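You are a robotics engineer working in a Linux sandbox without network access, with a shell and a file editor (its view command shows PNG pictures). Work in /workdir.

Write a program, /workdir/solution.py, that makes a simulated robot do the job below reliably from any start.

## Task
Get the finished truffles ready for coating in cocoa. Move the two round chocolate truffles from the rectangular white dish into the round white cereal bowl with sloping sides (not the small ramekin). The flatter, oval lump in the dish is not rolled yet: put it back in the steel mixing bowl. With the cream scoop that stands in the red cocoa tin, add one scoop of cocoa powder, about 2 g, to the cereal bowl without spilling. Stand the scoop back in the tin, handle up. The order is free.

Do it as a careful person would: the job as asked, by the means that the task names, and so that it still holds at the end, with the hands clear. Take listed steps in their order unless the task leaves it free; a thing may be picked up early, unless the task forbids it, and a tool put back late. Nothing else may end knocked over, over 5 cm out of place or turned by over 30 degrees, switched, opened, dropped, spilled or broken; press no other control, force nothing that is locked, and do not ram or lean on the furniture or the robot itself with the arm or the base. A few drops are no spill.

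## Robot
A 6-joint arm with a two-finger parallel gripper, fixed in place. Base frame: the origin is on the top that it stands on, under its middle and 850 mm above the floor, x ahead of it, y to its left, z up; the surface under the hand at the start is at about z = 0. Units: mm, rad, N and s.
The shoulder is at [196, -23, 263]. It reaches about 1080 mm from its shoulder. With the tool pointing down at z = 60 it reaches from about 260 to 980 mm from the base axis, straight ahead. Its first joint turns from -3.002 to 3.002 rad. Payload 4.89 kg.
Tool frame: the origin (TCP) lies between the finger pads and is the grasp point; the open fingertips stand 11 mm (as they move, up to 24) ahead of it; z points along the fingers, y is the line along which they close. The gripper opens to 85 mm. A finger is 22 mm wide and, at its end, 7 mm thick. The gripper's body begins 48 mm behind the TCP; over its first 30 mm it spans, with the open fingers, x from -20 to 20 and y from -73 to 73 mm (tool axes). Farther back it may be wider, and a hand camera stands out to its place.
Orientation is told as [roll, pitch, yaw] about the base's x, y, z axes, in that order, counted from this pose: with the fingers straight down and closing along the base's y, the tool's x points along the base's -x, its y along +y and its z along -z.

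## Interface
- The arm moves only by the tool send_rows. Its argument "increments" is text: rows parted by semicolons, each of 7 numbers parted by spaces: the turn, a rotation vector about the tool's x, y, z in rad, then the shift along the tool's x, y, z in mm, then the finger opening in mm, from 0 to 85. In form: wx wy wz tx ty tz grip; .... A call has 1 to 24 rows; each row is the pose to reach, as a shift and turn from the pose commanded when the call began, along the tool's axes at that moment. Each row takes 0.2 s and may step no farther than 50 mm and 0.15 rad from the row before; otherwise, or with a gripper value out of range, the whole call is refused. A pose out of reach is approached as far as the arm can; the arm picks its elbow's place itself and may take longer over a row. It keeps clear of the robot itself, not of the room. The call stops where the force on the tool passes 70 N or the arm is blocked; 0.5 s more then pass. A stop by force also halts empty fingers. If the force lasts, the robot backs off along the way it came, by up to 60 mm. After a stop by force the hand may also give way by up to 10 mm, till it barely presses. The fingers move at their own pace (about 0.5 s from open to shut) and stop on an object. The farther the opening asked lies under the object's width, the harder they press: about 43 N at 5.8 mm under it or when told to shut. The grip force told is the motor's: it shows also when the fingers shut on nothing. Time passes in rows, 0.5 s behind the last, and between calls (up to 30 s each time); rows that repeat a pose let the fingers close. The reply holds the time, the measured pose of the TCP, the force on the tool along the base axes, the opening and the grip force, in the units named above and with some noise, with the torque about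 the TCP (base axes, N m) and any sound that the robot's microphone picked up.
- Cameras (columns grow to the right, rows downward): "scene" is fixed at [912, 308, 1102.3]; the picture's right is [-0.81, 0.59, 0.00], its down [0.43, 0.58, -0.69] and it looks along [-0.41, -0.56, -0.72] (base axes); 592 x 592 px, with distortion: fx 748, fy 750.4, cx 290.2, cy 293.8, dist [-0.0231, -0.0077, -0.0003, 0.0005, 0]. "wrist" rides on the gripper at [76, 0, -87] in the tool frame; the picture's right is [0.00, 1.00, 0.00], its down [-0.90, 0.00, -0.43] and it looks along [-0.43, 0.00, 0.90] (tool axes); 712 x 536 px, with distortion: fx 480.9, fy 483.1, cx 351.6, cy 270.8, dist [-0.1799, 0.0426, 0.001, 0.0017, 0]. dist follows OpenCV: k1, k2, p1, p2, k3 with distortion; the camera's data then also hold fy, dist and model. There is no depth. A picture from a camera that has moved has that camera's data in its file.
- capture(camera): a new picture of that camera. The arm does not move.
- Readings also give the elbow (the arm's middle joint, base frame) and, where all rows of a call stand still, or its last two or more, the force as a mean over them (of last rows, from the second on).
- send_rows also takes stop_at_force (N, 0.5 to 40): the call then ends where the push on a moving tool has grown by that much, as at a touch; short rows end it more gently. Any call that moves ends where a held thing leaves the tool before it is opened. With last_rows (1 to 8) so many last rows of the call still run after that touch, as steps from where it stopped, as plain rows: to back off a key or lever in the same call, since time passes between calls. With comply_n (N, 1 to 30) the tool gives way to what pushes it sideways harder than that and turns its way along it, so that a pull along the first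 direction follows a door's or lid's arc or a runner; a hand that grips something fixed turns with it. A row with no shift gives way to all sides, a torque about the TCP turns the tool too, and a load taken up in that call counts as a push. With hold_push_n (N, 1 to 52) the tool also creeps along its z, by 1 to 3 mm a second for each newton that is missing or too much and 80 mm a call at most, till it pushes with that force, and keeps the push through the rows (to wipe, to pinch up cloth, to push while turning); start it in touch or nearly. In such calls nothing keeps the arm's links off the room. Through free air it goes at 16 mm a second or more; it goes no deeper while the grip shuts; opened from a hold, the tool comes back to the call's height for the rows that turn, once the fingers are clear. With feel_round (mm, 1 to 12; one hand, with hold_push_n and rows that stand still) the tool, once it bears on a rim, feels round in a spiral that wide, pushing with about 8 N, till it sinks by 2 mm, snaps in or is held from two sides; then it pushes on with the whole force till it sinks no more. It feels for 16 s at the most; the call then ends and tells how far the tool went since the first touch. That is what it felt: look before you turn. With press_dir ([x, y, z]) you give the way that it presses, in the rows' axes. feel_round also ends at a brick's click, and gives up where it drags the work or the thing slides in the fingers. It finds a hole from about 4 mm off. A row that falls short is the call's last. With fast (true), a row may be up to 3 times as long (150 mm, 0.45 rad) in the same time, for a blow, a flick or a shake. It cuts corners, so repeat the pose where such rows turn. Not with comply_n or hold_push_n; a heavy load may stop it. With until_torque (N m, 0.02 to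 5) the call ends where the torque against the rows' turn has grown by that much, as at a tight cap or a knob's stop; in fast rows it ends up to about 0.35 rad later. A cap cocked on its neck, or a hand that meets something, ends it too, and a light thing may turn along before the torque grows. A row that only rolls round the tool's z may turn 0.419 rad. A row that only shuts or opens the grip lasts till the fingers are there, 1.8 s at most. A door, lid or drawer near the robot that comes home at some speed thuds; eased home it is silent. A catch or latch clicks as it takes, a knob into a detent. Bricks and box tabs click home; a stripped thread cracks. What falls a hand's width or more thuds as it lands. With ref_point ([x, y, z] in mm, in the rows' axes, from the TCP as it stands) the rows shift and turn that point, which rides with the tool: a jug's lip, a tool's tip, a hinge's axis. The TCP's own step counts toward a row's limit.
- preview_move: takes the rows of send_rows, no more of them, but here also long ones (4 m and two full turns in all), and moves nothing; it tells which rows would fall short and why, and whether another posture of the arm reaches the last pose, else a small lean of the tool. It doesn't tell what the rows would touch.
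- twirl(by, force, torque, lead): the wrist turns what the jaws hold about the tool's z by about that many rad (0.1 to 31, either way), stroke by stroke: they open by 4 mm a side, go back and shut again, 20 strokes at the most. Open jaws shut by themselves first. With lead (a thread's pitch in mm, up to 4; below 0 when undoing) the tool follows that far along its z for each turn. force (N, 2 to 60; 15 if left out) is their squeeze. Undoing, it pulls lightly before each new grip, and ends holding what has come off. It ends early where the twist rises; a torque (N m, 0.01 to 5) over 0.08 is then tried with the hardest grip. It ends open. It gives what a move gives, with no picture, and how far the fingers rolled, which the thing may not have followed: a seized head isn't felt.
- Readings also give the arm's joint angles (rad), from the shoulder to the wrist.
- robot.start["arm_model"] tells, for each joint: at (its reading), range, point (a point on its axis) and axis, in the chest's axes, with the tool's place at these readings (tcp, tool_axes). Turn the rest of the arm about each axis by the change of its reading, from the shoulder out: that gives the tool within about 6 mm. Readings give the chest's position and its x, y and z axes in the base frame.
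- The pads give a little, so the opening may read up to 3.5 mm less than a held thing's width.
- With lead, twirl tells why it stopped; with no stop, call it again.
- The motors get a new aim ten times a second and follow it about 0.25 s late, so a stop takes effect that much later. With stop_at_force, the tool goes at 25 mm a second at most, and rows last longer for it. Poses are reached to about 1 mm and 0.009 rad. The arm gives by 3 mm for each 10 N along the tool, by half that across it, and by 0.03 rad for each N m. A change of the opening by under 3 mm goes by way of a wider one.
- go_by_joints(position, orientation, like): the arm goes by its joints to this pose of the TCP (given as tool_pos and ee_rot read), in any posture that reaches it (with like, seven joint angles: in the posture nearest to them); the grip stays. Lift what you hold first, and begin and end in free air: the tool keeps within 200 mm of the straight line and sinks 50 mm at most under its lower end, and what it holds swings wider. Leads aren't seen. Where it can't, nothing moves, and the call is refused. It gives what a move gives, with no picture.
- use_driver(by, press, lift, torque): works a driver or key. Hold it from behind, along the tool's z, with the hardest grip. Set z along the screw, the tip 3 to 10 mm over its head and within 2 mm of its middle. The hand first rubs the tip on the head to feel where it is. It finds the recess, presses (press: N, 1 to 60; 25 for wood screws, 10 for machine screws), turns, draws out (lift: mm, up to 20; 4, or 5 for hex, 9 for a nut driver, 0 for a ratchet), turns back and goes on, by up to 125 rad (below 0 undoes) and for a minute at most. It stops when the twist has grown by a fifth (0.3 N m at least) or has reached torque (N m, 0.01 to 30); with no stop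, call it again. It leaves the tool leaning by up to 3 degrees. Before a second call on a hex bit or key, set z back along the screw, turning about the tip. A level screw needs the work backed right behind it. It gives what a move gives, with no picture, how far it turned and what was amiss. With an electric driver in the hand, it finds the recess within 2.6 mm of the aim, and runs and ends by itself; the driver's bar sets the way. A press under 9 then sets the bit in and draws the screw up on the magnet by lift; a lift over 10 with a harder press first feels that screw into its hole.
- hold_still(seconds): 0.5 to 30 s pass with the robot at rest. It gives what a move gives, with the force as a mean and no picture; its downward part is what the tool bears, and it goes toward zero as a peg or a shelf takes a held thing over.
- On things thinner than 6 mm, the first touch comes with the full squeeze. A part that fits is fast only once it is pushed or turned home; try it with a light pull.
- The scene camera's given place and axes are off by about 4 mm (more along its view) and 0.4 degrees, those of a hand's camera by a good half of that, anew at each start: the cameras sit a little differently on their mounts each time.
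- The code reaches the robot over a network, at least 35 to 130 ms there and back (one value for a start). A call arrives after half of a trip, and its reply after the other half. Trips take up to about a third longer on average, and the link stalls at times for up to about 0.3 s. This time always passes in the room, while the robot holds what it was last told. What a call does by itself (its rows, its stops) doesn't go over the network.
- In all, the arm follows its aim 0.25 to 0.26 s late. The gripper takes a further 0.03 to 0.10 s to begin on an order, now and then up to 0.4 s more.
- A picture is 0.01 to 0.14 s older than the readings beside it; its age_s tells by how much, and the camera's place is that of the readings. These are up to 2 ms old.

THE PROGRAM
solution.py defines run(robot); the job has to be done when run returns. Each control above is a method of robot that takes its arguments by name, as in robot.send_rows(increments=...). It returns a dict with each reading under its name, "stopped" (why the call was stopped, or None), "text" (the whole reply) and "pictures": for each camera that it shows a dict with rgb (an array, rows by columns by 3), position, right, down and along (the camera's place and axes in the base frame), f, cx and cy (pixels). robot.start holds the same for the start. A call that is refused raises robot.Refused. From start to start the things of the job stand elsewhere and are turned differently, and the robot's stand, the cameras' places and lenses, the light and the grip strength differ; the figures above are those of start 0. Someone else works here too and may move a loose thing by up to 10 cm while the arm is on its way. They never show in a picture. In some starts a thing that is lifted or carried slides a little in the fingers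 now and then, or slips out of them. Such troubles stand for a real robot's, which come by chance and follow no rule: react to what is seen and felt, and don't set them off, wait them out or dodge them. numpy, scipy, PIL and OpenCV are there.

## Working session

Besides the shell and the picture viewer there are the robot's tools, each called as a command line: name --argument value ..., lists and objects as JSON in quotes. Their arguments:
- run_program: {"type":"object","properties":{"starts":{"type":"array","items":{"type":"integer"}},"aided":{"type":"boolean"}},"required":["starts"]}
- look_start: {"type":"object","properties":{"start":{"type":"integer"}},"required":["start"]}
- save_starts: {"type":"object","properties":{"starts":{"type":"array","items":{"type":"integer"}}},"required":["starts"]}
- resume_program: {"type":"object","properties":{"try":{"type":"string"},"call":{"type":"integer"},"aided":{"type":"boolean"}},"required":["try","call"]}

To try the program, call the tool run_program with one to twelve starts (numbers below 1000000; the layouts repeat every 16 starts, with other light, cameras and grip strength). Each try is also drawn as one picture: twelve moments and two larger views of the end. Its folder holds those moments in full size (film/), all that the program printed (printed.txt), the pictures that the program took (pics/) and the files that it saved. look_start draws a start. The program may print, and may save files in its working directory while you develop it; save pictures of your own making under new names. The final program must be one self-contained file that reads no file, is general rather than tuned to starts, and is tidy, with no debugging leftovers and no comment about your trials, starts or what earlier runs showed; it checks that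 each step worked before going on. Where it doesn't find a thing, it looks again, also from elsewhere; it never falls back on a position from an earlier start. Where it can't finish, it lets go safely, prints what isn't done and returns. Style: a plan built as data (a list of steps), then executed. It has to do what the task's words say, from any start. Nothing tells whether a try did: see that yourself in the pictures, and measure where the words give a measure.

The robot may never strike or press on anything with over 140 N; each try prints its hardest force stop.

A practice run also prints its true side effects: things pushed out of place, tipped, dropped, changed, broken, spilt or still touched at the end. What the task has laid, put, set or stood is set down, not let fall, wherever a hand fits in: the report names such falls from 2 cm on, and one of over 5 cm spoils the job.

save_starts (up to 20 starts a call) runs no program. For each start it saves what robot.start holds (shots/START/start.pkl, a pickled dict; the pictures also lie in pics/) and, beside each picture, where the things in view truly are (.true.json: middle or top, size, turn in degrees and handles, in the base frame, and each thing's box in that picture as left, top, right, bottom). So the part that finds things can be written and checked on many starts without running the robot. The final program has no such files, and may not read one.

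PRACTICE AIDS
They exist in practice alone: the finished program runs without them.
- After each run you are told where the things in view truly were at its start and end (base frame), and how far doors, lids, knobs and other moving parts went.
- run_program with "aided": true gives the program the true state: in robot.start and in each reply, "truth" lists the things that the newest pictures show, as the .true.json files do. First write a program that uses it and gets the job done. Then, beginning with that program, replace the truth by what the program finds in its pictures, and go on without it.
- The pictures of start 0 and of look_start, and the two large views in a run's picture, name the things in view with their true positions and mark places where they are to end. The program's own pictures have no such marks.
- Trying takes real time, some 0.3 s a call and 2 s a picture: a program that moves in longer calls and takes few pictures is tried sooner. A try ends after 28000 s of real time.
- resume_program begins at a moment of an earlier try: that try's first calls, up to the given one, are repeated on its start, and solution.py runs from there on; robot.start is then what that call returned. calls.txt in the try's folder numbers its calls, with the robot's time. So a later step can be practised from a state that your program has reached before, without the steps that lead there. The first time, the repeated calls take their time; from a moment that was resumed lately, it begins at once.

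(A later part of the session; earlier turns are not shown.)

```bash
cd /workdir && sed -n 330,760p solution.py
```

```text
    spots = 6 * np.argwhere((clear & (shade < -0.4))[::6, ::6])
    traced, pieces = [], []
    for row, column in sorted(spots, key=lambda spot: shade[tuple(spot)])[:120]:
        xy = grid[row, column, :2]
        if not any(other.fit > 0.85 and apart(xy, other.xy) < 20 for other in traced):
            traced += filter(None, [trace_piece(view, xy, z)])
    for piece in sorted(traced, key=lambda piece: -piece.fit):
        if all(apart(piece.xy, other.xy) > 22 for other in pieces):
            pieces.append(piece)
    return [piece for piece in pieces if apart(piece.xy, around) < reach]


def piece_in_hand(view, tcp, axes):
    """Where along the tool a piece between the pads seems to begin and end, or None."""
    ahead, across = np.meshgrid(np.arange(-30.0, 62), np.linspace(-7, 7, 9), indexing="ij")
    colours, _ = view.sample(tcp + np.stack([0 * ahead, across, ahead], -1) @ axes.T)
    dark = np.r_[False, median_filter(np.percentile(colours.max(-1), 25, axis=1), 7) < 75, False]
    runs = np.flatnonzero(np.diff(dark)).reshape(-1, 2)
    for first, last in runs:
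        near, far = ahead[first, 0], ahead[last - 1, 0]
        if far - near > 35 and near < 10 and far > 15:
            return np.array([near, far])
    return None


def outline_contrast(view, points, outwards, gap):
    """How much whiter the picture is just inside an outline than just outside it, from 0 to 1."""
    inner, seen = view.sample(points - gap * outwards)
    outer, _ = view.sample(points + gap * outwards)
    inner, outer = (np.maximum(colours[..., 2] - 0.4 * colours[..., 0], 0) for colours in (inner, outer))
    return (np.clip((inner - outer) / (inner + outer + 25), -0.1, 0.4) / 0.4 * seen).mean(-1)


def handle_direction(ring, heading, tin):
    """From the ring down the handle, for a scoop whose cup is in the middle of the tin."""
    lean = tin.xy + 1.3 * np.moveaxis(toward(heading), 0, -1) - ring[..., :2]
    drop = np.sqrt(np.maximum(CUP_REACH ** 2 - (lean ** 2).sum(-1, keepdims=True), 1))
    return np.concatenate([lean, -drop], -1) / CUP_REACH


def ring_fit(views, tin, guesses, gap):
    """For each guess (x, y, z, heading) of the scoop's ring, how well the pictures agree."""
    ring, heading = guesses[:, :3], guesses[:, 3]
    along = handle_direction(ring, heading, tin)
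    side = np.cross(lift(toward(heading).T, 0), along)
    side /= np.linalg.norm(side, axis=1, keepdims=True)
    cos, sin = toward(np.arange(25, 336, 5.0))[:, None, :, None]
    radial = cos * along[:, None] + sin * side[:, None]
    tangent = cos * side[:, None] - sin * along[:, None]
    middle = ring[:, None] + RING_RADIUS * radial
    fits = []
    for view in views:
        out = np.cross(tangent, middle - view.origin)
        out *= np.sign((out * radial).sum(-1, keepdims=True)) / np.linalg.norm(out, axis=-1, keepdims=True)
        fits.append(outline_contrast(view, middle + RING_TUBE * out, out, gap))
    return np.mean(fits, axis=0)


def find_ring(views, tin):
    """Middle of the scoop's ring above the tin, the way its cup faces, and how well that fits."""
    lean, radius, z, twist = (grid.ravel() for grid in np.meshgrid(
        np.arange(0, 360, 4.0), np.arange(28, 44, 3.0), np.arange(168, 187, 4.5), np.arange(-60, 61, 20.0)))
    guesses = np.c_[tin.xy + radius[:, None] * toward(lean).T, z, lean - 180 + twist]
    fits = np.concatenate([ring_fit(views, tin, part, 2.5) for part in np.array_split(guesses, 10)])
    best = guesses[(fits - 0.008 * (z - z.min()) - 0.002 * np.abs(twist)).argmax()]
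    moves = np.stack(np.meshgrid(*[np.arange(-3, 4)] * 4), -1).reshape(-1, 4) * [1, 1, 1, 4]
    for size, gap in ((1.5, 2.5), (0.8, 1.8), (0.4, 1.2), (0.2, 1.2)):
        guesses = best + size * moves
        fits = ring_fit(views, tin, guesses, gap)
        best = guesses[fits > fits.max() - 0.01].mean(0)
    return best[:3], wrap(best[3]), fits.max()


def find_cup(view, tcp, axes, expected):
    """The cup's middle in tool axes, seen from the side against the tin's mouth, or None."""
    swing, sway = (grid.ravel() for grid in np.meshgrid(np.arange(-45, 46, 1.0), np.arange(-8, 8.1, 0.5)))
    places = np.c_[swing, sway + expected[1], np.sqrt(np.dot(expected, expected) - swing ** 2)]
    middles = tcp + places @ axes.T
    sideways = np.cross(axes[:, 1], middles - view.origin)
    sideways /= np.linalg.norm(sideways, axis=1, keepdims=True)
    cos, sin = toward(np.arange(-85, 86, 5.0))[:, None, :, None]
    out = sin * sideways[:, None] - cos * axes[:, 1]
    fits = outline_contrast(view, middles[:, None] + (CUP_RADIUS - 1.5) * out, out, 2.0)
    return places[fits > fits.max() - 0.03].mean(0) if fits.max() > 0.55 else None


def is_cocoa(colours, white):
    """Which colours are those of cocoa powder, given that of something white beside it."""
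    red, green, blue = np.moveaxis(np.maximum(colours, 1) / white, -1, 0)
    return (red > 0.24) & (red < 0.8) & (green > 0.48 * red) & (green < 0.8 * red) & (blue > 0.78 * green)


def heap_on_cup(view, tcp, axes, cup):
    """Area in square mm of the cocoa that stands over the cup's rim, seen from the side."""
    middle = tcp + axes @ cup
    sideways = np.cross(axes[:, 1], middle - view.origin)
    sideways /= np.linalg.norm(sideways)
    across, over = np.meshgrid(np.arange(-24, 24, 0.5), np.arange(-12, 18, 0.5))
    colours, _ = view.sample(middle + across[..., None] * sideways + over[..., None] * axes[:, 1])
    white = np.median(colours[(over < -6) & (np.abs(across) < 10)], axis=0)
    cocoa = cv2.morphologyEx(np.uint8(is_cocoa(colours, white) & (over > -3)), cv2.MORPH_OPEN, np.ones((4, 4)))
    return cocoa.sum() / 4


def brown_area(view, bowl):
    """Area in square mm that chocolate and cocoa cover in the cereal bowl."""
    grid = square(bowl.xy, 16, 55, 0.5)
    colours = cv2.medianBlur(view.sample(grid)[0], 5)
    inside = np.linalg.norm(grid[..., :2] - bowl.xy, axis=-1) < 55
    red, green, blue = np.moveaxis(colours / np.percentile(colours[inside], 75, axis=0), -1, 0)
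    brown = np.uint8(((blue < 0.25) | (green < 0.85 * red)) & inside)
    return cv2.morphologyEx(brown, cv2.MORPH_CLOSE, np.ones((9, 9))).sum() / 4


# ---------------------------------------------------------------------- moving

FINGERS_DOWN = np.diag([-1.0, 1.0, -1.0])
WIDE_OPEN = 85
CLEAR_Z = 245           # with the TCP this high the fingers pass over everything


def pose(point, yaw, roll=0.0):
    return np.r_[point, roll, 0.0, yaw]


def axes_of(target):
    return Rotation.from_euler("xyz", target[3:], degrees=True).as_matrix() @ FINGERS_DOWN


def drawn_back(target, distance):
    """The pose moved back along its own fingers."""
    return target - np.r_[distance * axes_of(target)[:, 2], 0, 0, 0]


def within_reach(xy, radius=880):
    """The place, or the nearest to it at which the arm can also rise high."""
    return xy * min(1, radius / np.linalg.norm(xy))


def usable_yaws(xy, yaw, period):
    """The yaws that differ from yaw by whole periods and that the wrist can take over a place."""
    middle = bearing(xy) - 12
    return [y for y in yaw % period + period * np.arange(-360 // period, 360 // period) if abs(y - middle) < 150]


def hand_outline(opening):
    """Points on the outside of the fingers, the gripper's body and the camera, in tool axes."""
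    gap = opening / 2
    sections = ((11, gap + 7, 21), (11, gap + 9, 0), (11, gap + 16, -15), (11, gap + 26, -30),
                (20, 73, -48), (38, 60, -78), (38, 38, -130))
    points = [(i * x, j * y, z) for x, y, z in sections for i in (-1, 1) for j in (-1, 1)]
    return np.array(points + [(CAMERA_OUT + 22, y, 22 - CAMERA_BACK) for y in (-22, 22)], float)


class Hand:
    """The arm, steered by poses (x, y, z, roll, pitch, yaw) of the TCP or of a held tool's tip."""

    def __init__(self, robot):
        self.robot = robot
        self.opening = WIDE_OPEN
        self.camera_error = np.zeros(3)
        self.steer()
        self.read(robot.start)

    def read(self, reply, aim=None):
        """Take the readings. Rows count from the commanded place, which is the aim unless the arm stopped."""
        self.tcp = np.array(reply["tool_pos"], float)
        reached = aim is not None and not reply["stopped"] and apart(aim, self.tcp) < 4
        self.commanded = aim + 0.3 * (self.tcp - aim) if reached else self.tcp
        self.axes = Rotation.from_euler("xyz", reply["ee_rot"]).as_matrix() @ FINGERS_DOWN
        self.width = reply["width"]
        self.wrist_yaw = np.degrees(reply["joint angles"][0] - reply["joint angles"][-1])

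    def steer(self, tip=(0, 0, 0)):
        """From now on, poses are those of this point in tool axes and of the line to it."""
        self.tip = np.array(tip, float)
        self.swing = turn(Y, np.degrees(np.arctan2(tip[0], tip[2])))

    @property
    def pose(self):
        roll, pitch, yaw = Rotation.from_matrix(self.axes @ self.swing @ FINGERS_DOWN).as_euler("xyz", degrees=True)
        yaw = self.wrist_yaw + wrap(yaw - self.wrist_yaw)
        return np.r_[self.commanded + self.axes @ self.tip, roll, pitch, yaw]

    def tool_at(self, target):
        axes = axes_of(target) @ self.swing.T
        return target[:3] - axes @ self.tip, axes

    def row(self, target):
        tcp, axes = self.tool_at(target)
        numbers = np.r_[Rotation.from_matrix(self.axes.T @ axes).as_rotvec(), (tcp - self.commanded) @ self.axes]
        return " ".join(f"{number:.4f}" for number in numbers) + f" {self.opening:.1f}"

    def move(self, *targets, stride=44, guard=None):
        """Go through the poses in straight lines. With a guard in N, tell whether a touch ended it."""
        path, last = [], self.pose
        for target in targets:
            rows = max(apart(last[:3], target[:3]) / stride, apart(last[3:], target[3:]) / min(7.5, stride / 3.5))
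            path += list(np.linspace(last, target, int(rows) + 2)[1:])
            last = target
        options = {"stop_at_force": guard} if guard else {}
        for first in range(0, len(path), 22):
            part = path[first:first + 22]
            reply = self.robot.send_rows(increments="; ".join(map(self.row, part + part[-1:] * 2)), **options)
            aim = self.tool_at(part[-1])[0]
            self.read(reply, aim)
            if reply["stopped"]:
                if guard and "as much as was asked" in reply["stopped"]:
                    return True
                raise Trouble(reply["stopped"])
            if apart(self.tcp, aim) > 8 or apart(self.pose[3:], part[-1][3:]) > 3:
                raise OutOfReach("the arm did not reach its aim")
        return False

    def shift(self, by, **options):
        return self.move(self.pose + np.r_[by, 0, 0, 0], **options)

    def grip(self, opening):
        self.opening = float(np.clip(opening, 0, WIDE_OPEN))
        rows = "; ".join([f"0 0 0 0 0 0 {self.opening:.1f}"] * 3)
        self.read(self.robot.send_rows(increments=rows), self.commanded)

    def look(self):
        return View(self.robot.capture(camera="wrist")["pictures"]["wrist"], self.axes @ self.camera_error)

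    def nearest_yaw(self, xy, yaw, period):
        return min(usable_yaws(xy, yaw, period) or [wrap(yaw)], key=lambda y: abs(y - self.pose[5]))


# --------------------------------------------------------------------- the job

LOOK_HEIGHT = {DISH: 250, BOWL: 130, STEEL: 160, TIN: 120}    # of the TCP over the rim

SPARE_OPENING = 16      # by which the open fingers are wider than a piece
FLAT_WIDTH = 27         # a truffle narrower than this has been pressed out of round

CARRY_ROLL = 30         # the scoop's lean from upright with the cup's mouth turned up
POUR_ROLL = -45
DRAW_ROLL = 12
STAND_ROLL = 14
LAY_ROLL = 50
CUP_CLEAR_Z = 200       # with its middle this high the cup passes over everything
POUR_Z = 60             # of the cup's middle beside the truffles
LEAST_HEAP = 28         # square mm of cocoa over the cup's rim
FAIR_HEAP = 95          # a cup with a bigger heap holds well over 2 g
TRIM_ROLLS = (-12, -15, -18, -20, -22, -24)


@dataclass(frozen=True)
class Sort:
    """How one sort of piece is gripped."""
    middle: float          # height of its middle
    ahead: float           # of its middle from the TCP
    widest: float
    squeeze: float

    def grip_pose(self, piece, floor, lean, yaw):
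        z = floor + self.middle + 11 * abs(np.sin(np.radians(lean)))
        return drawn_back(np.r_[piece.xy, z, 0, lean, yaw], self.ahead)


TRUFFLE = Sort(middle=TRUFFLE_RADIUS, ahead=11, widest=34, squeeze=4)
LUMP = Sort(middle=12, ahead=13, widest=48, squeeze=5)


@dataclass
class Load:
    """A piece in the fingers."""
    source: np.ndarray     # the pose in which it was gripped
    lift: float            # from its underside up to the TCP
    width: float
    extent: np.ndarray     # where it showed between the pads after the lift


class Job:
    def __init__(self, robot):
        self.robot = robot
        self.hand = Hand(robot)
        self.home = self.hand.pose
        self.known = {}          # vessel kind -> the vessel where it was last seen
        self.load = None
        self.losses = []         # places over which a piece left the fingers
        self.misses = 0          # grips made since the last piece was set down
        self.lump_is_back = False
        self.brown = 0.0         # area covered in the cereal bowl before the cocoa
        self.has_scoop = False
        self.scoop_yaw = 0.0     # with which the scoop stood in the tin
        self.trimmed = False     # whether the heap on the scoop has been brought down to size
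        self.tipped = False      # whether the scoop has been tipped over the cereal bowl

    # Finding the vessels

    def spot(self, view, kind, around, reach):
        """Note and return a vessel if the picture shows it."""
        others = [vessel for other, vessel in self.known.items() if other not in (kind, PROCESSOR)]
        found = find_vessel(view, kind, around, reach, others)
        if found:
            self.known[kind] = found
        return found

    def survey(self, picture=None, kinds=VESSELS):
        view = View(picture or self.robot.start["pictures"]["scene"])
        for kind in kinds:
            self.spot(view, kind, view.on_plane(view.matrix[:2, 2], 0)[0, :2], 750)

    def travel(self, target):
        """Go up, across and down to a pose; a held piece is kept as low as the way allows."""
        start = self.hand.pose
        z = CUP_CLEAR_Z if self.has_scoop else CLEAR_Z
        if self.load and TIN in self.known:
            way = np.linspace(start[:2], target[:2], 30)
            z = 48 + max([BOWL.top] + [v.top for v in self.known.values() if v.outside(way).min() < 100])
        if not self.has_scoop and apart(start[:2], target[:2]) < 50 and apart(start[3:], target[3:]) < 20:
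            z = 0
        up, over = start.copy(), target.copy()
        up[2], over[2] = max(start[2], z), max(target[2], z)
        corners = [corner for corner, end in ((up, start), (over, target)) if corner[2] > end[2] + 1]
        self.hand.move(*corners, target, stride=16 if self.has_scoop else 30 if self.load else 44)

    def look_at(self, xy, z, height, yaw=None):
        """A picture of the place (xy, z) with the hand at a height above it, or as near as it gets."""
        if self.has_scoop:
            target = pose(at(xy, CUP_CLEAR_Z), self.hand.pose[5] if yaw is None else yaw, CARRY_ROLL)
        else:
            yaw = bearing(xy) - 45 if yaw is None else yaw
            back = 0.3 * (height + CAMERA_BACK) - CAMERA_OUT
            target = pose(at(xy - back * toward(yaw), z + height), yaw)
        with suppress(OutOfReach):
            self.travel(target)
        return self.hand.look()

    def stand_clear(self):
        """Go back to where the hand began, which is out of the way."""
        if self.has_scoop:
            self.travel(pose(at(self.home, CUP_CLEAR_Z), self.home[5], CARRY_ROLL))
        else:
            self.travel(self.home)

    def places_to_look(self, kind):
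        """Places and heights from which to look for a vessel, the likeliest first."""
        if kind in self.known:
            yield self.known[kind].xy, 60 if self.load and kind is BOWL else LOOK_HEIGHT[kind]
            yield self.known[kind].xy, 360 - kind.height
        self.known.pop(kind, None)
        self.stand_clear()
        self.survey(self.robot.capture(camera="scene")["pictures"]["scene"], [kind])
        if kind in self.known:
            yield self.known[kind].xy, 340 - kind.height
        for radius, angles in ((520, range(-76, 51, 25)), (760, range(40, -81, -20))):
            for angle in angles:
                yield radius * toward(angle), 380 - kind.height

    def locate(self, kind, yaw=None):
        """Hover over a vessel; return it and the picture that shows it."""
        for xy, height in self.places_to_look(kind):
            for _ in range(3):
                view = self.look_at(xy, kind.height, height, yaw)
                found = self.spot(view, kind, xy, 180)
                if not found:
                    break
                if apart(found.xy, xy) < 25:
                    return found, view
                xy = found.xy
        raise Trouble(f"the {kind.name} is not to be seen")

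    def confirm(self, kind):
        """Take a picture and return it if it shows the vessel's rim where it was last seen."""
        view = self.hand.look()
        found, share = fit_rim(view, self.known[kind])
        if share < (0.7 if kind is TIN else 0.45) or apart(found.xy, self.known[kind].xy) > 6:
            raise Trouble(f"the {kind.name} is not where it was")
        return view

    def align_camera(self):
        """Measure the wrist camera's mounting error by seeing the cereal bowl from two sides."""
        self.hand.camera_error = np.zeros(3)
        bowl, _ = self.locate(BOWL)
        yaw, middles, rises = self.hand.nearest_yaw(bowl.xy, bearing(bowl.xy) - 100, 360), [], []
        for side in (yaw + 180, yaw):
            view = self.look_at(bowl.xy, BOWL.height, 150, side)
            seen = find_vessel(view, BOWL, bowl.xy, 30)
            if not seen:
                raise Trouble("the cereal bowl is not where it was")
            middles.append(view.origin[:2] + (seen.xy - view.origin[:2]) / seen.scale)
            rises.append((view.origin[2] - BOWL.height) * (1 / seen.scale - 1))
        error = at((middles[0] - middles[1]) / 2, np.mean(rises))
        if np.linalg.norm(error[:2]) > 12 or abs(rises[0] - rises[1]) > 5:
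            raise Trouble("the two looks at the cereal bowl disagree")
        self.hand.camera_error = error @ self.hand.axes
        self.known[BOWL] = replace(bowl, xy=np.mean(middles, axis=0))

    # The pieces of chocolate

    def pieces_in(self, kind, yaw=None):
        vessel, view = self.locate(kind, yaw)
        pieces = find_pieces(view, vessel.xy, kind.floor + TRUFFLE_RADIUS, np.hypot(*kind.half))
        return [piece for piece in pieces if vessel.outside(piece.xy) < -15]

    def bowl_holds(self, count):
        """Whether so many truffles show in the cereal bowl; shadows may hide one, so look from three sides."""
        if len(self.pieces_in(BOWL)) >= count:
            return True
        return any(len(self.pieces_in(BOWL, bearing(self.known[BOWL].xy) + side)) >= count for side in (20, -110))

    def strays(self):
        """Look by look, the pieces that lie on the table where one was lost or round the dish."""
        for xy in self.losses + [self.known[DISH].xy + 130 * toward(angle) for angle in (90, 180, 270, 0)]:
            xy = within_reach(xy)
            yield [piece for piece in find_pieces(self.look_at(xy, 0, 300), xy, TRUFFLE_RADIUS, 220)
                   if piece.shade < 0.42 and piece.fit > 0.8
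                   and all(vessel.outside(piece.xy) > -15 for vessel in self.known.values())]

    def room(self, target, opening, pieces=()):
        """How near the hand comes to a vessel or a piece when it goes along its fingers to a pose."""
        outline = target[:3] + hand_outline(opening) @ axes_of(target).T
        swept = np.concatenate([outline - back * axes_of(target)[:, 2] for back in range(0, 111, 10)])
        rooms = [vessel.clearance(swept, vessel.outside(target[:2]) < 0).min() for vessel in self.known.values()]
        for piece in pieces:
            rooms.append(np.linalg.norm(outline[:8, :2] - piece.xy, axis=1).min() - piece.length / 2 - 3)
        return min(rooms)

    def merit(self, target, opening, pieces=()):
        """Room counts most for a pose; then little lean and little turn."""
        turning = abs(target[5] - self.hand.pose[5])
        return min(self.room(target, opening, pieces), 14) - 0.2 * abs(target[4]) - 0.02 * turning

    def plan_grip(self, piece, others, floor, sort):
        """Lean and yaw for a grip: across a flat lump, and from end to end of a truffle that is out of round."""
        def merit(angles):
            width = piece.across(angles[1])
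            if sort is LUMP:
```

```bash
cd /workdir && sed -n 760,1200p solution.py
```

```text
            if sort is LUMP:
                awkward = 0.3 * width + 8 * abs(np.sin(np.radians(2 * (angles[1] - piece.angle))))
            else:
                awkward = -0.5 * width * (piece.elongation > 1.15)
            return self.merit(sort.grip_pose(piece, floor, *angles), width + SPARE_OPENING, others) - awkward
        return max(product((0, -12, 12, -25, 25), usable_yaws(piece.xy, piece.angle, 10)), key=merit)

    def pick(self, piece, others, floor, sort):
        hand = self.hand
        lean, yaw = self.plan_grip(piece, others, floor, sort)
        target = sort.grip_pose(piece, floor, lean, yaw)
        opening = piece.across(yaw) + SPARE_OPENING
        if self.room(target, opening, others) < 2:
            opening -= SPARE_OPENING / 2
        if floor == 0 and self.room(target, opening) < -3:
            raise Trouble("there is no room for the hand beside the piece")
        hand.opening = opening
        self.travel(drawn_back(target, 103))
        near = find_pieces(hand.look(), piece.xy, floor + sort.middle, 15)
        if not near:
            raise Trouble("the piece is not where it was")
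        target, width = sort.grip_pose(near[0], floor, lean, yaw), min(near[0].across(yaw), sort.widest)
        hand.move(drawn_back(target, 73))
        for waypoint in (drawn_back(target, 34), target):
            if hand.move(waypoint, stride=5, guard=4) and apart(hand.tcp, waypoint[:3]) > 4:
                raise Trouble("the fingers met something on the way down")
            if piece_in_hand(hand.look(), target[:3], hand.axes) is None:
                raise Trouble("the piece is not between the fingers")
        hand.grip(width - sort.squeeze - min(0.7 * self.misses, 2))
        self.misses += 1
        self.load = Load(target, hand.tcp[2] - floor, width, None)
        hand.move(drawn_back(hand.pose, 85), stride=15)
        self.load.extent = self.check_load(hand.look())

    def check_load(self, view):
        extent = piece_in_hand(view, self.hand.tcp, self.hand.axes)
        if extent is None:
            raise Trouble("the piece is not in the fingers")
        return extent

    def sag(self, view):
        """How far the held piece has slid down in the fingers since it was lifted."""
        extent = self.check_load(view)
        return 0.0 if self.load.extent is None else float(np.clip((extent - self.load.extent).min(), 0, 15))

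    def release(self):
        hand, load = self.hand, self.load
        self.load, self.misses = None, 0
        hand.grip(max(load.width, hand.width + 3) + 5)
        hand.shift(40 * Z, stride=10)
        hand.shift(75 * Z)
        hand.grip(50)

    def fetch(self, sort, choose, in_dish):
        """Pick up the piece that choose takes out of those in the dish, or else of those on the table."""
        for on_table in chain([[]], self.strays()):
            piece = choose(in_dish + on_table)
            if piece:
                others = [other for other in in_dish + on_table if other is not piece]
                return self.pick(piece, others, DISH.floor if piece in in_dish else 0, sort)
        raise Trouble("it is not to be seen")

    def return_lump(self):
        def the_lump(pieces):
            lump = max(pieces, key=lambda piece: piece.elongation, default=None)
            return lump if lump and (len(pieces) > TRUFFLES or lump.elongation > LUMP_ELONGATION) else None

        fell_in = self.losses and STEEL in self.known and self.known[STEEL].outside(self.losses[0]) < -20
        if self.load or not fell_in:
            if not self.load:
                self.fetch(LUMP, the_lump, self.pieces_in(DISH))
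            self.set_down_lump()
        self.lump_is_back = True

    def set_down_lump(self):
        """Lower the held lump in the middle of the mixing bowl until it touches the mix."""
        hand = self.hand
        steel, view = self.locate(STEEL)
        yaw, lowest = hand.pose[5], STEEL.floor + self.load.lift + self.sag(view)
        hand.move(pose(at(steel.xy, STEEL.height + 50), yaw), stride=30)
        self.check_load(hand.look())
        hand.move(pose(at(steel.xy, lowest), yaw), stride=5, guard=2.5)
        if hand.tcp[2] > lowest + 40:
            raise Trouble("the hand met something above the mix")
        spot = hand.tcp[:2]
        self.release()
        steel, view = self.locate(STEEL)
        if piece_in_hand(view, hand.tcp, hand.axes) is not None or steel.outside(spot) > -20:
            self.losses.insert(0, spot)
            raise Trouble("the lump did not stay in the mixing bowl")

    def move_truffle(self, count):
        """Bring the number of truffles in the cereal bowl up to count."""
        def rolled(pieces):
            return [piece for piece in pieces if self.lump_is_back or piece.elongation < LUMP_ELONGATION]

        def the_roundest(pieces):
            return min(rolled(pieces), key=lambda piece: piece.elongation, default=None)

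        if not self.load:
            in_dish = self.pieces_in(DISH)
            if len(rolled(in_dish)) + count <= TRUFFLES and self.bowl_holds(count):
                return
            self.fetch(TRUFFLE, the_roundest, in_dish)
            for _ in range(TRUFFLES):
                if self.load.width < FLAT_WIDTH:
                    self.lay_in_the_open(in_dish)
                    in_dish = self.pieces_in(DISH)
                    self.fetch(TRUFFLE, the_roundest, in_dish)
        self.set_down_truffle()
        if not self.bowl_holds(count):
            raise Trouble("too few truffles show in the cereal bowl")

    def lay_in_the_open(self, pieces):
        """Set a flat truffle down away from the dish's wall, so that a grip from end to end can round it again."""
        spot = freest_spot(self.known[DISH].xy, 40, pieces)
        self.load.source = pose(at(spot, DISH.floor + self.load.lift), self.hand.pose[5])
        self.put_piece_back()

    def set_down_truffle(self):
        """Set the held truffle on the bowl's floor, beside the middle and opposite one that lies there."""
        hand = self.hand
        inside = self.pieces_in(BOWL)
        middle, z = self.known[BOWL].xy, BOWL.floor + self.load.lift + 2
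        if inside:
            way = bearing(middle - inside[0].xy)
            spot = inside[0].xy + (inside[0].length / 2 + TRUFFLE_RADIUS + 2) * toward(way)
            spot = middle + (spot - middle) * min(1, 21 / max(apart(spot, middle), 1))
            yaws = usable_yaws(spot, way, 180)
        else:
            spot, yaws = middle, usable_yaws(middle, 0, 10)
        yaw = max(yaws, key=lambda yaw: self.merit(pose(at(spot, z), yaw), self.load.width + 5))
        if not inside:
            spot = middle - (TRUFFLE_RADIUS + 1) * toward(yaw)
        self.travel(pose(at(spot, 125), yaw))
        z += self.sag(self.confirm(BOWL))
        if hand.move(pose(at(spot, 88), yaw), stride=5, guard=2):
            raise Trouble("the hand met something over the bowl")
        self.confirm(BOWL)
        if hand.move(pose(at(spot, z), yaw), stride=5, guard=2.5) and hand.tcp[2] > z + 15:
            raise Trouble("the hand met something above the bowl's floor")
        self.release()

    # The scoop

    def find_scoop(self):
        """The tin, the middle of the scoop's ring above it and the way the cup faces."""
        tin, from_above = self.locate(TIN)
        self.hand.opening = WIDE_OPEN
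        side = bearing(find_ring([from_above], tin)[0][:2] - tin.xy)
        for _ in range(5):
            yaw = self.hand.nearest_yaw(tin.xy, side + 180, 360)
            self.travel(pose(at(tin.xy + 60 * toward(side), CLEAR_Z + 10), yaw))
            ring, heading, fit = find_ring([from_above, self.confirm(TIN)], tin)
            lean = bearing(ring[:2] - tin.xy)
            facing = abs(wrap(lean - side)) < 35
            if facing and fit > 0.52:
                return tin, ring, heading
            side = lean if fit > 0.4 and not facing else side + 100
        raise Trouble("the scoop does not stand in the tin")

    def take_scoop(self):
        hand = self.hand
        tin, ring, heading = self.find_scoop()
        along = handle_direction(ring, heading, tin)
        roll = np.degrees(np.arcsin(along[:2] @ toward(heading)))
        target = pose(ring - 12 * along, hand.nearest_yaw(tin.xy, heading - 90, 360), roll)
        hand.opening = 40
        self.travel(drawn_back(target, 75))
        self.confirm(TIN)
        if hand.move(target, stride=5, guard=3):
            raise Trouble("the fingers met something on the way to the scoop")
        hand.grip(0)
        if not 5 < hand.width < 13:
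            hand.grip(40)
            raise Trouble("the fingers missed the scoop's ring")
        self.has_scoop, self.trimmed, self.scoop_yaw = True, False, target[5]
        hand.steer((CUP_REACH + 12) * along @ hand.axes + 2 * Y)

    def cup_in_tin(self, ahead, z, roll):
        """The pose with the cup at a height in or over the tin, ahead of its middle as the cup faces."""
        return pose(at(self.known[TIN].xy + ahead * toward(self.scoop_yaw + 90), z), self.scoop_yaw, roll)

    def inspect_cup(self):
        """Hold the cup against the tin's dark mouth, note how it sits in the hand and return its heap."""
        hand = self.hand
        target = self.cup_in_tin(-7, TIN.height + 32, 15)
        hand.move(target - np.r_[9 * toward(target[5]), 0, 0, 0, 0], stride=12)
        view = self.confirm(TIN)
        cup = find_cup(view, hand.tcp, hand.axes, hand.tip)
        if cup is None:
            raise Trouble("the scoop's cup is not to be seen")
        hand.steer((cup[0], hand.tip[1], cup[2]))
        return heap_on_cup(view, hand.tcp, hand.axes, cup)

    def lower_cup(self, ahead, roll):
        """Take the cup from over the tin down to its floor."""
        hand = self.hand
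        hand.move(self.cup_in_tin(0, TIN.height + 28, roll), stride=12)
        for z, highest in ((110, 120), (22, 55)):
            hand.move(self.cup_in_tin(ahead, z, roll), stride=5, guard=3)
            if hand.pose[2] > highest:
                raise Trouble("the scoop met something on the way into the tin")
            self.confirm(TIN)

    def draw_up(self):
        """Lift the cup straight up through the cocoa, which fills it."""
        heights = (max(30, self.hand.pose[2]), TIN.height + 25)
        self.hand.move(*(self.cup_in_tin(4.5, z, DRAW_ROLL) for z in heights), stride=8)

    def tip_in_tin(self, roll):
        """Tip the cup for a moment in the tin's mouth, where all that falls from it goes back."""
        upright = self.cup_in_tin(-3, TIN.height + 10, 8)
        self.hand.move(upright, self.cup_in_tin(-3, TIN.height, roll), stride=14)
        self.robot.hold_still(seconds=1)
        self.hand.move(upright, stride=14)

    def dig(self):
        """Fill the cup anew: empty it, sweep it twice across the tin's floor and bring it up along the wall."""
        self.tip_in_tin(POUR_ROLL)
        self.lower_cup(-8, 6)
        z = self.hand.pose[2] + 1
        sweeps = ((22, z, 21), (22, z + 15, 24), (-10, z + 25, 6), (-10, z, 5), (22, z, 21))
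        rise = ((22, z + 35, 28), (12, 110, 28), (4.5, TIN.height + 25, 28))
        for way, stride in ((sweeps, 5), (rise, 8)):
            self.hand.move(*(self.cup_in_tin(*point) for point in way), stride=stride)

    def trim_heap(self):
        """Tip an overfull cup further each time, until enough of its heap has broken off."""
        heap = self.inspect_cup()
        excess = 0.8 * (heap - FAIR_HEAP)
        for roll in TRIM_ROLLS:
            if excess <= 0:
                break
            self.tip_in_tin(roll)
            before, heap = heap, self.inspect_cup()
            excess -= max(before - heap, 0)
        self.trimmed = True

    def plan_pour(self):
        """Place and yaw for the cup: low beside the truffles if both are seen, else higher over the bowl's middle."""
        bowl, view = self.locate(BOWL, bearing(self.known.get(BOWL, self.known[TIN]).xy) - 5)
        yaw = bearing(bowl.xy) - 5
        truffles = find_pieces(view, bowl.xy, BOWL.floor + TRUFFLE_RADIUS, 50)
        if len(truffles) < TRUFFLES:
            return bowl.xy, POUR_Z + 12, yaw
        return freest_spot(bowl.xy, 20, truffles), POUR_Z, yaw

    def pour(self):
        hand = self.hand
        hand.move(self.cup_in_tin(4.5, CUP_CLEAR_Z, CARRY_ROLL), stride=10)
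        spot, lowest, yaw = self.plan_pour()
        over, near, inside = (pose(at(spot, z), yaw, CARRY_ROLL) for z in (CUP_CLEAR_Z, 115, lowest))
        hand.move(over, near, stride=16)
        self.confirm(BOWL)
        if hand.move(inside, stride=5, guard=2):
            hand.shift(10 * Z)
        self.confirm(BOWL)
        place = hand.pose[:3]
        hand.move(pose(place, yaw, 0), stride=16)
        self.confirm(BOWL)
        self.tipped = True
        for roll in (POUR_ROLL, POUR_ROLL - 12):
            hand.move(pose(place, yaw, roll), stride=16)
            self.robot.hold_still(seconds=0.5)
            if heap_on_cup(hand.look(), hand.tcp, hand.axes, hand.tip) < LEAST_HEAP:
                break
        hand.move(pose(place, yaw, CARRY_ROLL), over, stride=20)

    def add_cocoa(self):
        if self.has_scoop:
            self.locate(TIN, self.scoop_yaw)
        elif self.tipped:
            return
        else:
            self.take_scoop()
            self.draw_up()
        if not self.trimmed:
            self.trim_heap()
        for _ in range(4):
            if self.inspect_cup() > LEAST_HEAP:
                return self.pour()
            if self.tipped:
                return
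            self.dig()
        raise Trouble("the scoop comes up empty")

    def stand_scoop(self):
        if self.has_scoop:
            self.locate(TIN, self.scoop_yaw)
            self.inspect_cup()
            self.lower_cup(5, STAND_ROLL)
            self.release_scoop()
        self.find_scoop()

    def release_scoop(self):
        self.has_scoop = False
        self.hand.steer()
        self.hand.grip(30)
        self.hand.move(drawn_back(self.hand.pose, 75), stride=15)
        self.hand.grip(WIDE_OPEN)

    # Checking and getting out of trouble

    def check_dish(self):
        if self.pieces_in(DISH):
            raise Trouble("a piece still lies in the dish")

    def measure_bowl(self):
        bowl, view = self.locate(BOWL)
        return brown_area(view, bowl)

    def note_bowl(self):
        self.brown = self.measure_bowl()

    def check_cocoa(self):
        if not self.tipped or self.measure_bowl() < self.brown + 100:
            raise Trouble("no cocoa shows in the cereal bowl")

    def recover(self):
        """Lift the hand into free air and find out whether it still holds anything."""
        hand = self.hand
        where = hand.tcp[:2].copy()
        hand.grip(hand.opening)
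        if self.has_scoop and hand.width < 3:
            self.release_scoop()
        hand.shift(max((CUP_CLEAR_Z if self.has_scoop else 130) - hand.pose[2], 0) * Z, stride=12)
        if self.load and piece_in_hand(hand.look(), hand.tcp, hand.axes) is None:
            self.losses = [where, (where + self.load.source[:2]) / 2] + self.losses[:2]
            self.load = None
        if not self.load and not self.has_scoop:
            hand.grip(50)

    def put_piece_back(self):
        """Set a held piece down where it was taken."""
        if self.load:
            self.travel(drawn_back(self.load.source, 100))
            self.hand.move(self.load.source, stride=5, guard=2.5)
            self.release()

    def lay_scoop_down(self):
        """Lay a scoop that is still held in the dish."""
        if self.has_scoop:
            dish, _ = self.locate(DISH)
            xy, yaw = within_reach(dish.xy, 840), bearing(dish.xy) - 5
            self.travel(pose(at(xy, CUP_CLEAR_Z), yaw, LAY_ROLL))
            self.hand.move(pose(at(xy, DISH.floor + 12), yaw, LAY_ROLL), stride=5, guard=2.5)
            self.release_scoop()


@dataclass(frozen=True)
class Step:
    name: str
    action: object
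    arguments: tuple = ()
    attempts: int = 5
    let_go: object = None       # frees the hand if every attempt fails


PLAN = [
    Step("find the vessels", Job.survey),
    Step("align the wrist camera", Job.align_camera, attempts=3),
    Step("put the lump back in the mixing bowl", Job.return_lump, let_go=Job.put_piece_back),
    Step("move the first truffle to the cereal bowl", Job.move_truffle, (1,), let_go=Job.put_piece_back),
    Step("move the second truffle to the cereal bowl", Job.move_truffle, (2,), let_go=Job.put_piece_back),
    Step("see the cereal bowl without cocoa", Job.note_bowl, attempts=2),
    Step("see that the dish is empty", Job.check_dish, attempts=2),
    Step("add a scoop of cocoa to the cereal bowl", Job.add_cocoa),
    Step("stand the scoop back in the tin", Job.stand_scoop, let_go=Job.lay_scoop_down),
    Step("see the cocoa in the cereal bowl", Job.check_cocoa, attempts=2),
    Step("take the hand clear", Job.stand_clear, attempts=2),
]


def attempt(job, name, action, *arguments):
    try:
        action(job, *arguments)
        return True
    except (Trouble, job.robot.Refused) as trouble:
        print(f"{name}: {trouble}")
        return False


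def carry_out(job, step):
    for _ in range(step.attempts):
        if attempt(job, step.name, step.action, *step.arguments):
            return True
        attempt(job, "recover", Job.recover)
    if step.let_go:
        attempt(job, "let go", step.let_go)
    return False


def run(robot):
    job = Job(robot)
    undone = [step.name for step in PLAN if not carry_out(job, step)]
    print("Not done: " + "; ".join(undone) if undone else "All done.")
```

run_program --starts '[2000,2001,2002,2003,2004,2005,2006,2007,2008,2009,2010,2011]'

```text
start 2000: the program ran to its end; ended at 268 s after 163 calls; force stops 0; side effects: none; picture: runs/051_start2000/film.png
truly, at the start (base frame, mm): chocolate truffle middle [688.0, -537.0, 20.0]; cereal bowl middle [636.0, -379.0, 34.0], turned 5.0 degrees; chocolate truffle middle [683.0, -587.0, 21.0]; truffle mix lump middle [633.0, -636.0, 16.0]; steel mixing bowl middle [248.0, -574.0, 55.0], turned 81.0 degrees; cream scoop middle [507.0, -150.0, 96.0], turned 180.0 degrees; red cocoa tin middle [530.0, -150.0, 74.0], turned -90.0 degrees; wooden spatula middle [367.0, -249.0, 85.0], turned 10.0 degrees; food processor bowl middle [333.0, -261.0, 73.0], turned -155.0 degrees; sponge middle [330.0, 0.0, 16.0]; teaspoon middle [190.0, 0.0, 7.0], turned -75.0 degrees
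truly, at the end (base frame, mm): chocolate truffle middle [641.0, -397.0, 23.0]; cereal bowl middle [637.0, -379.0, 34.0], turned 6.0 degrees; chocolate truffle middle [633.0, -363.0, 24.0]; truffle mix lump middle [245.0, -585.0, 38.0]; steel mixing bowl middle [248.0, -574.0, 55.0], turned 81.0 degrees; cream scoop middle [507.0, -149.0, 96.0], turned 175.0 degrees; red cocoa tin middle [530.0, -150.0, 74.0], turned -90.0 degrees; wooden spatula middle [367.0, -249.0, 85.0], turned 10.0 degrees; food processor bowl middle [333.0, -261.0, 73.0], turned -155.0 degrees; sponge middle [330.0, 0.0, 16.0]
All done.

start 2001: the program ran to its end; ended at 246 s after 152 calls; force stops 0; side effects: none; picture: runs/051_start2001/film.png
truly, at the start (base frame, mm): chocolate truffle middle [688.0, -538.0, 20.0]; cereal bowl middle [686.0, -288.0, 34.0], turned -8.0 degrees; chocolate truffle middle [683.0, -588.0, 21.0]; truffle mix lump middle [633.0, -636.0, 16.0]; steel mixing bowl middle [280.0, -658.0, 55.0], turned 179.0 degrees; cream scoop middle [507.0, -150.0, 96.0], turned 180.0 degrees; red cocoa tin middle [530.0, -150.0, 74.0], turned -90.0 degrees; sponge middle [330.0, 0.0, 16.0]; wooden spatula middle [366.0, -249.0, 85.0], turned 10.0 degrees
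truly, at the end (base frame, mm): chocolate truffle middle [692.0, -305.0, 23.0]; cereal bowl middle [686.0, -288.0, 34.0], turned -7.0 degrees; chocolate truffle middle [681.0, -272.0, 24.0]; truffle mix lump middle [295.0, -660.0, 37.0]; steel mixing bowl middle [280.0, -658.0, 55.0], turned 179.0 degrees; cream scoop middle [508.0, -151.0, 99.0], turned 178.0 degrees; red cocoa tin middle [530.0, -150.0, 74.0], turned -90.0 degrees; sponge middle [330.0, 0.0, 16.0]; wooden spatula middle [366.0, -249.0, 85.0], turned 10.0 degrees
All done.

start 2002: the program ran to its end; ended at 253 s after 156 calls; force stops 0; side effects: none; picture: runs/051_start2002/film.png
truly, at the start (base frame, mm): chocolate truffle middle [688.0, -488.0, 20.0]; cereal bowl middle [628.0, -304.0, 34.0], turned -97.0 degrees; chocolate truffle middle [683.0, -538.0, 21.0]; truffle mix lump middle [633.0, -586.0, 16.0]; steel mixing bowl middle [151.0, -516.0, 55.0], turned 85.0 degrees; cream scoop middle [507.0, -100.0, 96.0], turned 180.0 degrees; red cocoa tin middle [530.0, -100.0, 74.0], turned -90.0 degrees; chocolate truffle mix middle [148.0, -514.0, 17.0]
truly, at the end (base frame, mm): chocolate truffle middle [623.0, -287.0, 23.0]; cereal bowl middle [628.0, -304.0, 34.0], turned -97.0 degrees; chocolate truffle middle [632.0, -320.0, 24.0]; truffle mix lump middle [152.0, -526.0, 38.0]; steel mixing bowl middle [151.0, -516.0, 55.0], turned 85.0 degrees; cream scoop middle [509.0, -101.0, 99.0], turned -179.0 degrees; red cocoa tin middle [530.0, -100.0, 74.0], turned -90.0 degrees; chocolate truffle mix middle [148.0, -514.0, 16.0]
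All done.

start 2003: the program ran to its end; ended at 227 s after 145 calls; force stops 0; side effects: none; picture: runs/051_start2003/film.png
truly, at the start (base frame, mm): chocolate truffle middle [688.0, -537.0, 20.0]; cereal bowl middle [684.0, -234.0, 34.0], turned -177.0 degrees; chocolate truffle middle [683.0, -587.0, 21.0]; truffle mix lump middle [633.0, -636.0, 16.0]; steel mixing bowl middle [342.0, -577.0, 55.0], turned 94.0 degrees; cream scoop middle [507.0, -150.0, 96.0], turned 180.0 degrees; red cocoa tin middle [530.0, -150.0, 74.0], turned -90.0 degrees; wooden spatula middle [367.0, -249.0, 85.0], turned 10.0 degrees; sponge middle [330.0, 0.0, 16.0]; food processor bowl middle [333.0, -261.0, 73.0], turned -155.0 degrees
truly, at the end (base frame, mm): chocolate truffle middle [695.0, -251.0, 23.0]; cereal bowl middle [684.0, -236.0, 34.0], turned -178.0 degrees; chocolate truffle middle [676.0, -223.0, 24.0]; truffle mix lump middle [341.0, -589.0, 38.0]; steel mixing bowl middle [342.0, -577.0, 55.0], turned 94.0 degrees; cream scoop middle [507.0, -150.0, 99.0], turned 178.0 degrees; red cocoa tin middle [529.0, -150.0, 74.0], turned -90.0 degrees; wooden spatula middle [367.0, -249.0, 85.0], turned 10.0 degrees; sponge middle [330.0, 0.0, 16.0]; food processor bowl middle [333.0, -261.0, 73.0], turned -155.0 degrees
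All done.

start 2004: the program ran to its end; ended at 248 s after 157 calls; force stops 0; side effects: none; picture: runs/051_start2004/film.png
truly, at the start (base frame, mm): chocolate truffle middle [688.0, -437.0, 20.0]; cereal bowl middle [634.0, -244.0, 34.0], turned -19.0 degrees; chocolate truffle middle [683.0, -487.0, 21.0]; truffle mix lump middle [633.0, -536.0, 16.0]; steel mixing bowl middle [161.0, -498.0, 55.0], turned -23.0 degrees; cream scoop middle [507.0, -50.0, 96.0], turned 180.0 degrees; red cocoa tin middle [530.0, -50.0, 74.0], turned -90.0 degrees; cocoa tin top [530.0, -50.0, 4.0], turned -90.0 degrees; wooden spatula middle [367.0, -149.0, 85.0], turned 10.0 degrees; food processor bowl middle [333.0, -161.0, 73.0], turned -155.0 degrees; chocolate truffle mix middle [164.0, -496.0, 17.0]
truly, at the end (base frame, mm): chocolate truffle middle [628.0, -230.0, 23.0]; cereal bowl middle [634.0, -245.0, 34.0], turned -20.0 degrees; chocolate truffle middle [640.0, -263.0, 24.0]; truffle mix lump middle [157.0, -503.0, 40.0]; steel mixing bowl middle [161.0, -498.0, 55.0], turned -23.0 degrees; cream scoop middle [508.0, -50.0, 99.0], turned 173.0 degrees; red cocoa tin middle [530.0, -50.0, 74.0], turned -90.0 degrees; cocoa tin top [530.0, -50.0, 4.0], turned -90.0 degrees; wooden spatula middle [367.0, -149.0, 85.0], turned 10.0 degrees; food processor bowl middle [333.0, -161.0, 73.0], turned -155.0 degrees; chocolate truffle mix middle [164.0, -496.0, 16.0]
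All done.

start 2005: the program ran to its end; ended at 248 s after 153 calls; force stops 0; side effects: none; picture: runs/051_start2005/film.png
truly, at the start (base frame, mm): chocolate truffle middle [688.0, -438.0, 20.0]; cereal bowl middle [647.0, -232.0, 34.0], turned 53.0 degrees; chocolate truffle middle [683.0, -488.0, 21.0]; truffle mix lump middle [633.0, -536.0, 16.0]; steel mixing bowl middle [304.0, -524.0, 55.0], turned 94.0 degrees; cream scoop middle [507.0, -50.0, 96.0], turned 180.0 degrees; red cocoa tin middle [530.0, -50.0, 74.0], turned -90.0 degrees; wooden spatula middle [366.0, -149.0, 85.0], turned 10.0 degrees; sponge middle [330.0, 100.0, 16.0]; food processor bowl middle [333.0, -161.0, 73.0], turned -155.0 degrees; teaspoon middle [190.0, 100.0, 7.0], turned -75.0 degrees
truly, at the end (base frame, mm): chocolate truffle middle [652.0, -246.0, 23.0]; cereal bowl middle [647.0, -232.0, 34.0], turned 53.0 degrees; chocolate truffle middle [639.0, -215.0, 24.0]; truffle mix lump middle [304.0, -531.0, 39.0]; steel mixing bowl middle [304.0, -524.0, 55.0], turned 94.0 degrees; cream scoop middle [507.0, -49.0, 97.0], turned 180.0 degrees; red cocoa tin middle [529.0, -50.0, 74.0], turned -89.0 degrees; wooden spatula middle [366.0, -149.0, 85.0], turned 10.0 degrees; sponge middle [330.0, 100.0, 16.0]; food processor bowl middle [333.0, -161.0, 73.0], turned -155.0 degrees; teaspoon middle [190.0, 100.0, 7.0], turned -75.0 degrees
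All done.

start 2006: the program ran to its end; ended at 221 s after 139 calls; force stops 0; side effects: none; picture: runs/051_start2006/film.png
truly, at the start (base frame, mm): chocolate truffle middle [688.0, -487.0, 20.0]; cereal bowl middle [662.0, -291.0, 34.0], turned -153.0 degrees; chocolate truffle middle [683.0, -537.0, 21.0]; truffle mix lump middle [633.0, -586.0, 16.0]; steel mixing bowl middle [161.0, -523.0, 55.0], turned 172.0 degrees; cream scoop middle [507.0, -100.0, 96.0], turned 180.0 degrees; red cocoa tin middle [530.0, -100.0, 74.0], turned -90.0 degrees; chocolate truffle mix middle [159.0, -525.0, 17.0]; food processor bowl middle [333.0, -211.0, 73.0], turned -155.0 degrees; wooden spatula middle [367.0, -199.0, 85.0], turned 10.0 degrees
truly, at the end (base frame, mm): chocolate truffle middle [658.0, -274.0, 23.0]; cereal bowl middle [662.0, -291.0, 34.0], turned -153.0 degrees; chocolate truffle middle [667.0, -307.0, 24.0]; truffle mix lump middle [159.0, -530.0, 39.0]; steel mixing bowl middle [161.0, -523.0, 55.0], turned 172.0 degrees; cream scoop middle [508.0, -101.0, 99.0], turned -180.0 degrees; red cocoa tin middle [530.0, -100.0, 74.0], turned -90.0 degrees; chocolate truffle mix middle [159.0, -525.0, 16.0]; food processor bowl middle [333.0, -211.0, 73.0], turned -155.0 degrees; wooden spatula middle [367.0, -199.0, 85.0], turned 10.0 degrees
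All done.

start 2007: the program ran to its end; ended at 264 s after 171 calls; force stops 0; side effects: none; picture: runs/051_start2007/film.png
truly, at the start (base frame, mm): chocolate truffle middle [688.0, -488.0, 20.0]; cereal bowl middle [589.0, -316.0, 34.0], turned -106.0 degrees; chocolate truffle middle [683.0, -538.0, 21.0]; truffle mix lump middle [633.0, -586.0, 16.0]; steel mixing bowl middle [169.0, -560.0, 55.0], turned 145.0 degrees; cream scoop middle [507.0, -100.0, 96.0], turned 180.0 degrees; red cocoa tin middle [530.0, -100.0, 74.0], turned -90.0 degrees; sponge middle [330.0, 50.0, 16.0]; wooden spatula middle [366.0, -199.0, 85.0], turned 10.0 degrees; food processor bowl middle [333.0, -211.0, 73.0], turned -155.0 degrees; teaspoon middle [190.0, 50.0, 7.0], turned -75.0 degrees; ramekin middle [220.0, 210.0, 23.0], turned -90.0 degrees
truly, at the end (base frame, mm): chocolate truffle middle [584.0, -298.0, 23.0]; cereal bowl middle [588.0, -317.0, 34.0], turned -107.0 degrees; chocolate truffle middle [591.0, -332.0, 24.0]; truffle mix lump middle [171.0, -567.0, 41.0]; steel mixing bowl middle [169.0, -560.0, 55.0], turned 145.0 degrees; cream scoop middle [508.0, -101.0, 98.0], turned -179.0 degrees; red cocoa tin middle [530.0, -100.0, 74.0], turned -90.0 degrees; sponge middle [330.0, 50.0, 16.0]; wooden spatula middle [366.0, -199.0, 85.0], turned 10.0 degrees; food processor bowl middle [333.0, -211.0, 73.0], turned -155.0 degrees; teaspoon middle [190.0, 50.0, 7.0], turned -75.0 degrees; ramekin middle [220.0, 210.0, 23.0], turned -90.0 degrees
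put the lump back in the mixing bowl: the piece is not in the fingers
All done.

start 2008: the program ran to its end; ended at 224 s after 146 calls; force stops 0; side effects: none; picture: runs/051_start2008/film.png
truly, at the start (base frame, mm): chocolate truffle middle [688.0, -537.0, 20.0]; cereal bowl middle [612.0, -327.0, 34.0], turned -156.0 degrees; chocolate truffle middle [683.0, -587.0, 21.0]; truffle mix lump middle [633.0, -636.0, 16.0]; steel mixing bowl middle [247.0, -613.0, 55.0], turned 6.0 degrees; cream scoop middle [507.0, -150.0, 96.0], turned 180.0 degrees; red cocoa tin middle [530.0, -150.0, 74.0], turned -90.0 degrees; wooden spatula middle [367.0, -249.0, 85.0], turned 10.0 degrees; food processor bowl middle [333.0, -261.0, 73.0], turned -155.0 degrees; chocolate truffle mix middle [249.0, -610.0, 17.0]
truly, at the end (base frame, mm): chocolate truffle middle [619.0, -341.0, 23.0]; cereal bowl middle [612.0, -327.0, 34.0], turned -156.0 degrees; chocolate truffle middle [607.0, -310.0, 24.0]; truffle mix lump middle [239.0, -615.0, 38.0]; steel mixing bowl middle [247.0, -613.0, 55.0], turned 6.0 degrees; cream scoop middle [508.0, -147.0, 98.0], turned 178.0 degrees; red cocoa tin middle [529.0, -150.0, 74.0], turned -90.0 degrees; wooden spatula middle [367.0, -249.0, 85.0], turned 10.0 degrees; food processor bowl middle [333.0, -261.0, 73.0], turned -155.0 degrees; chocolate truffle mix middle [248.0, -610.0, 16.0]
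All done.

start 2009: the program ran to its end; ended at 255 s after 162 calls; force stops 0; side effects: none; picture: runs/051_start2009/film.png
truly, at the start (base frame, mm): chocolate truffle middle [688.0, -487.0, 20.0]; cereal bowl middle [635.0, -264.0, 34.0], turned -164.0 degrees; chocolate truffle middle [683.0, -537.0, 21.0]; truffle mix lump middle [633.0, -586.0, 16.0]; steel mixing bowl middle [320.0, -583.0, 55.0], turned 89.0 degrees; cream scoop middle [507.0, -100.0, 96.0], turned 180.0 degrees; red cocoa tin middle [530.0, -100.0, 74.0], turned -90.0 degrees; chocolate truffle mix middle [317.0, -581.0, 17.0]
truly, at the end (base frame, mm): chocolate truffle middle [641.0, -278.0, 23.0]; cereal bowl middle [635.0, -264.0, 34.0], turned -164.0 degrees; chocolate truffle middle [628.0, -247.0, 24.0]; truffle mix lump middle [321.0, -591.0, 37.0]; steel mixing bowl middle [320.0, -583.0, 55.0], turned 89.0 degrees; cream scoop middle [507.0, -101.0, 96.0], turned 177.0 degrees; red cocoa tin middle [530.0, -100.0, 74.0], turned -90.0 degrees; chocolate truffle mix middle [317.0, -581.0, 16.0]
All done.

start 2010: the program ran to its end; ended at 225 s after 143 calls; force stops 0; side effects: none; picture: runs/051_start2010/film.png
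truly, at the start (base frame, mm): chocolate truffle middle [688.0, -537.0, 20.0]; cereal bowl middle [615.0, -355.0, 34.0], turned 13.0 degrees; chocolate truffle middle [683.0, -587.0, 21.0]; truffle mix lump middle [633.0, -636.0, 16.0]; steel mixing bowl middle [283.0, -599.0, 55.0], turned 97.0 degrees; cream scoop middle [507.0, -150.0, 96.0], turned 180.0 degrees; red cocoa tin middle [530.0, -150.0, 74.0], turned -90.0 degrees; wooden spatula middle [367.0, -249.0, 85.0], turned 10.0 degrees; food processor bowl middle [333.0, -261.0, 73.0], turned -155.0 degrees; chocolate truffle mix middle [280.0, -598.0, 17.0]
truly, at the end (base frame, mm): chocolate truffle middle [619.0, -372.0, 23.0]; cereal bowl middle [614.0, -356.0, 34.0], turned 13.0 degrees; chocolate truffle middle [607.0, -339.0, 24.0]; truffle mix lump middle [281.0, -609.0, 39.0]; steel mixing bowl middle [283.0, -599.0, 55.0], turned 97.0 degrees; cream scoop middle [508.0, -151.0, 98.0], turned 179.0 degrees; red cocoa tin middle [530.0, -150.0, 74.0], turned -90.0 degrees; wooden spatula middle [367.0, -249.0, 85.0], turned 10.0 degrees; food processor bowl middle [333.0, -261.0, 73.0], turned -155.0 degrees
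All done.

start 2011: the program ran to its end; ended at 258 s after 156 calls; force stops 0; side effects: none; picture: runs/051_start2011/film.png
truly, at the start (base frame, mm): chocolate truffle middle [688.0, -437.0, 20.0]; cereal bowl middle [667.0, -243.0, 34.0], turned 84.0 degrees; chocolate truffle middle [683.0, -487.0, 21.0]; truffle mix lump middle [633.0, -536.0, 16.0]; steel mixing bowl middle [285.0, -509.0, 55.0], turned -75.0 degrees; cream scoop middle [507.0, -50.0, 96.0], turned 180.0 degrees; red cocoa tin middle [530.0, -50.0, 74.0], turned -90.0 degrees
truly, at the end (base frame, mm): chocolate truffle middle [659.0, -229.0, 23.0]; cereal bowl middle [667.0, -243.0, 34.0], turned 84.0 degrees; chocolate truffle middle [670.0, -262.0, 24.0]; truffle mix lump middle [296.0, -525.0, 36.0]; steel mixing bowl middle [285.0, -509.0, 55.0], turned -75.0 degrees; cream scoop middle [509.0, -49.0, 98.0], turned 180.0 degrees; red cocoa tin middle [530.0, -50.0, 74.0], turned -90.0 degrees
All done.
```

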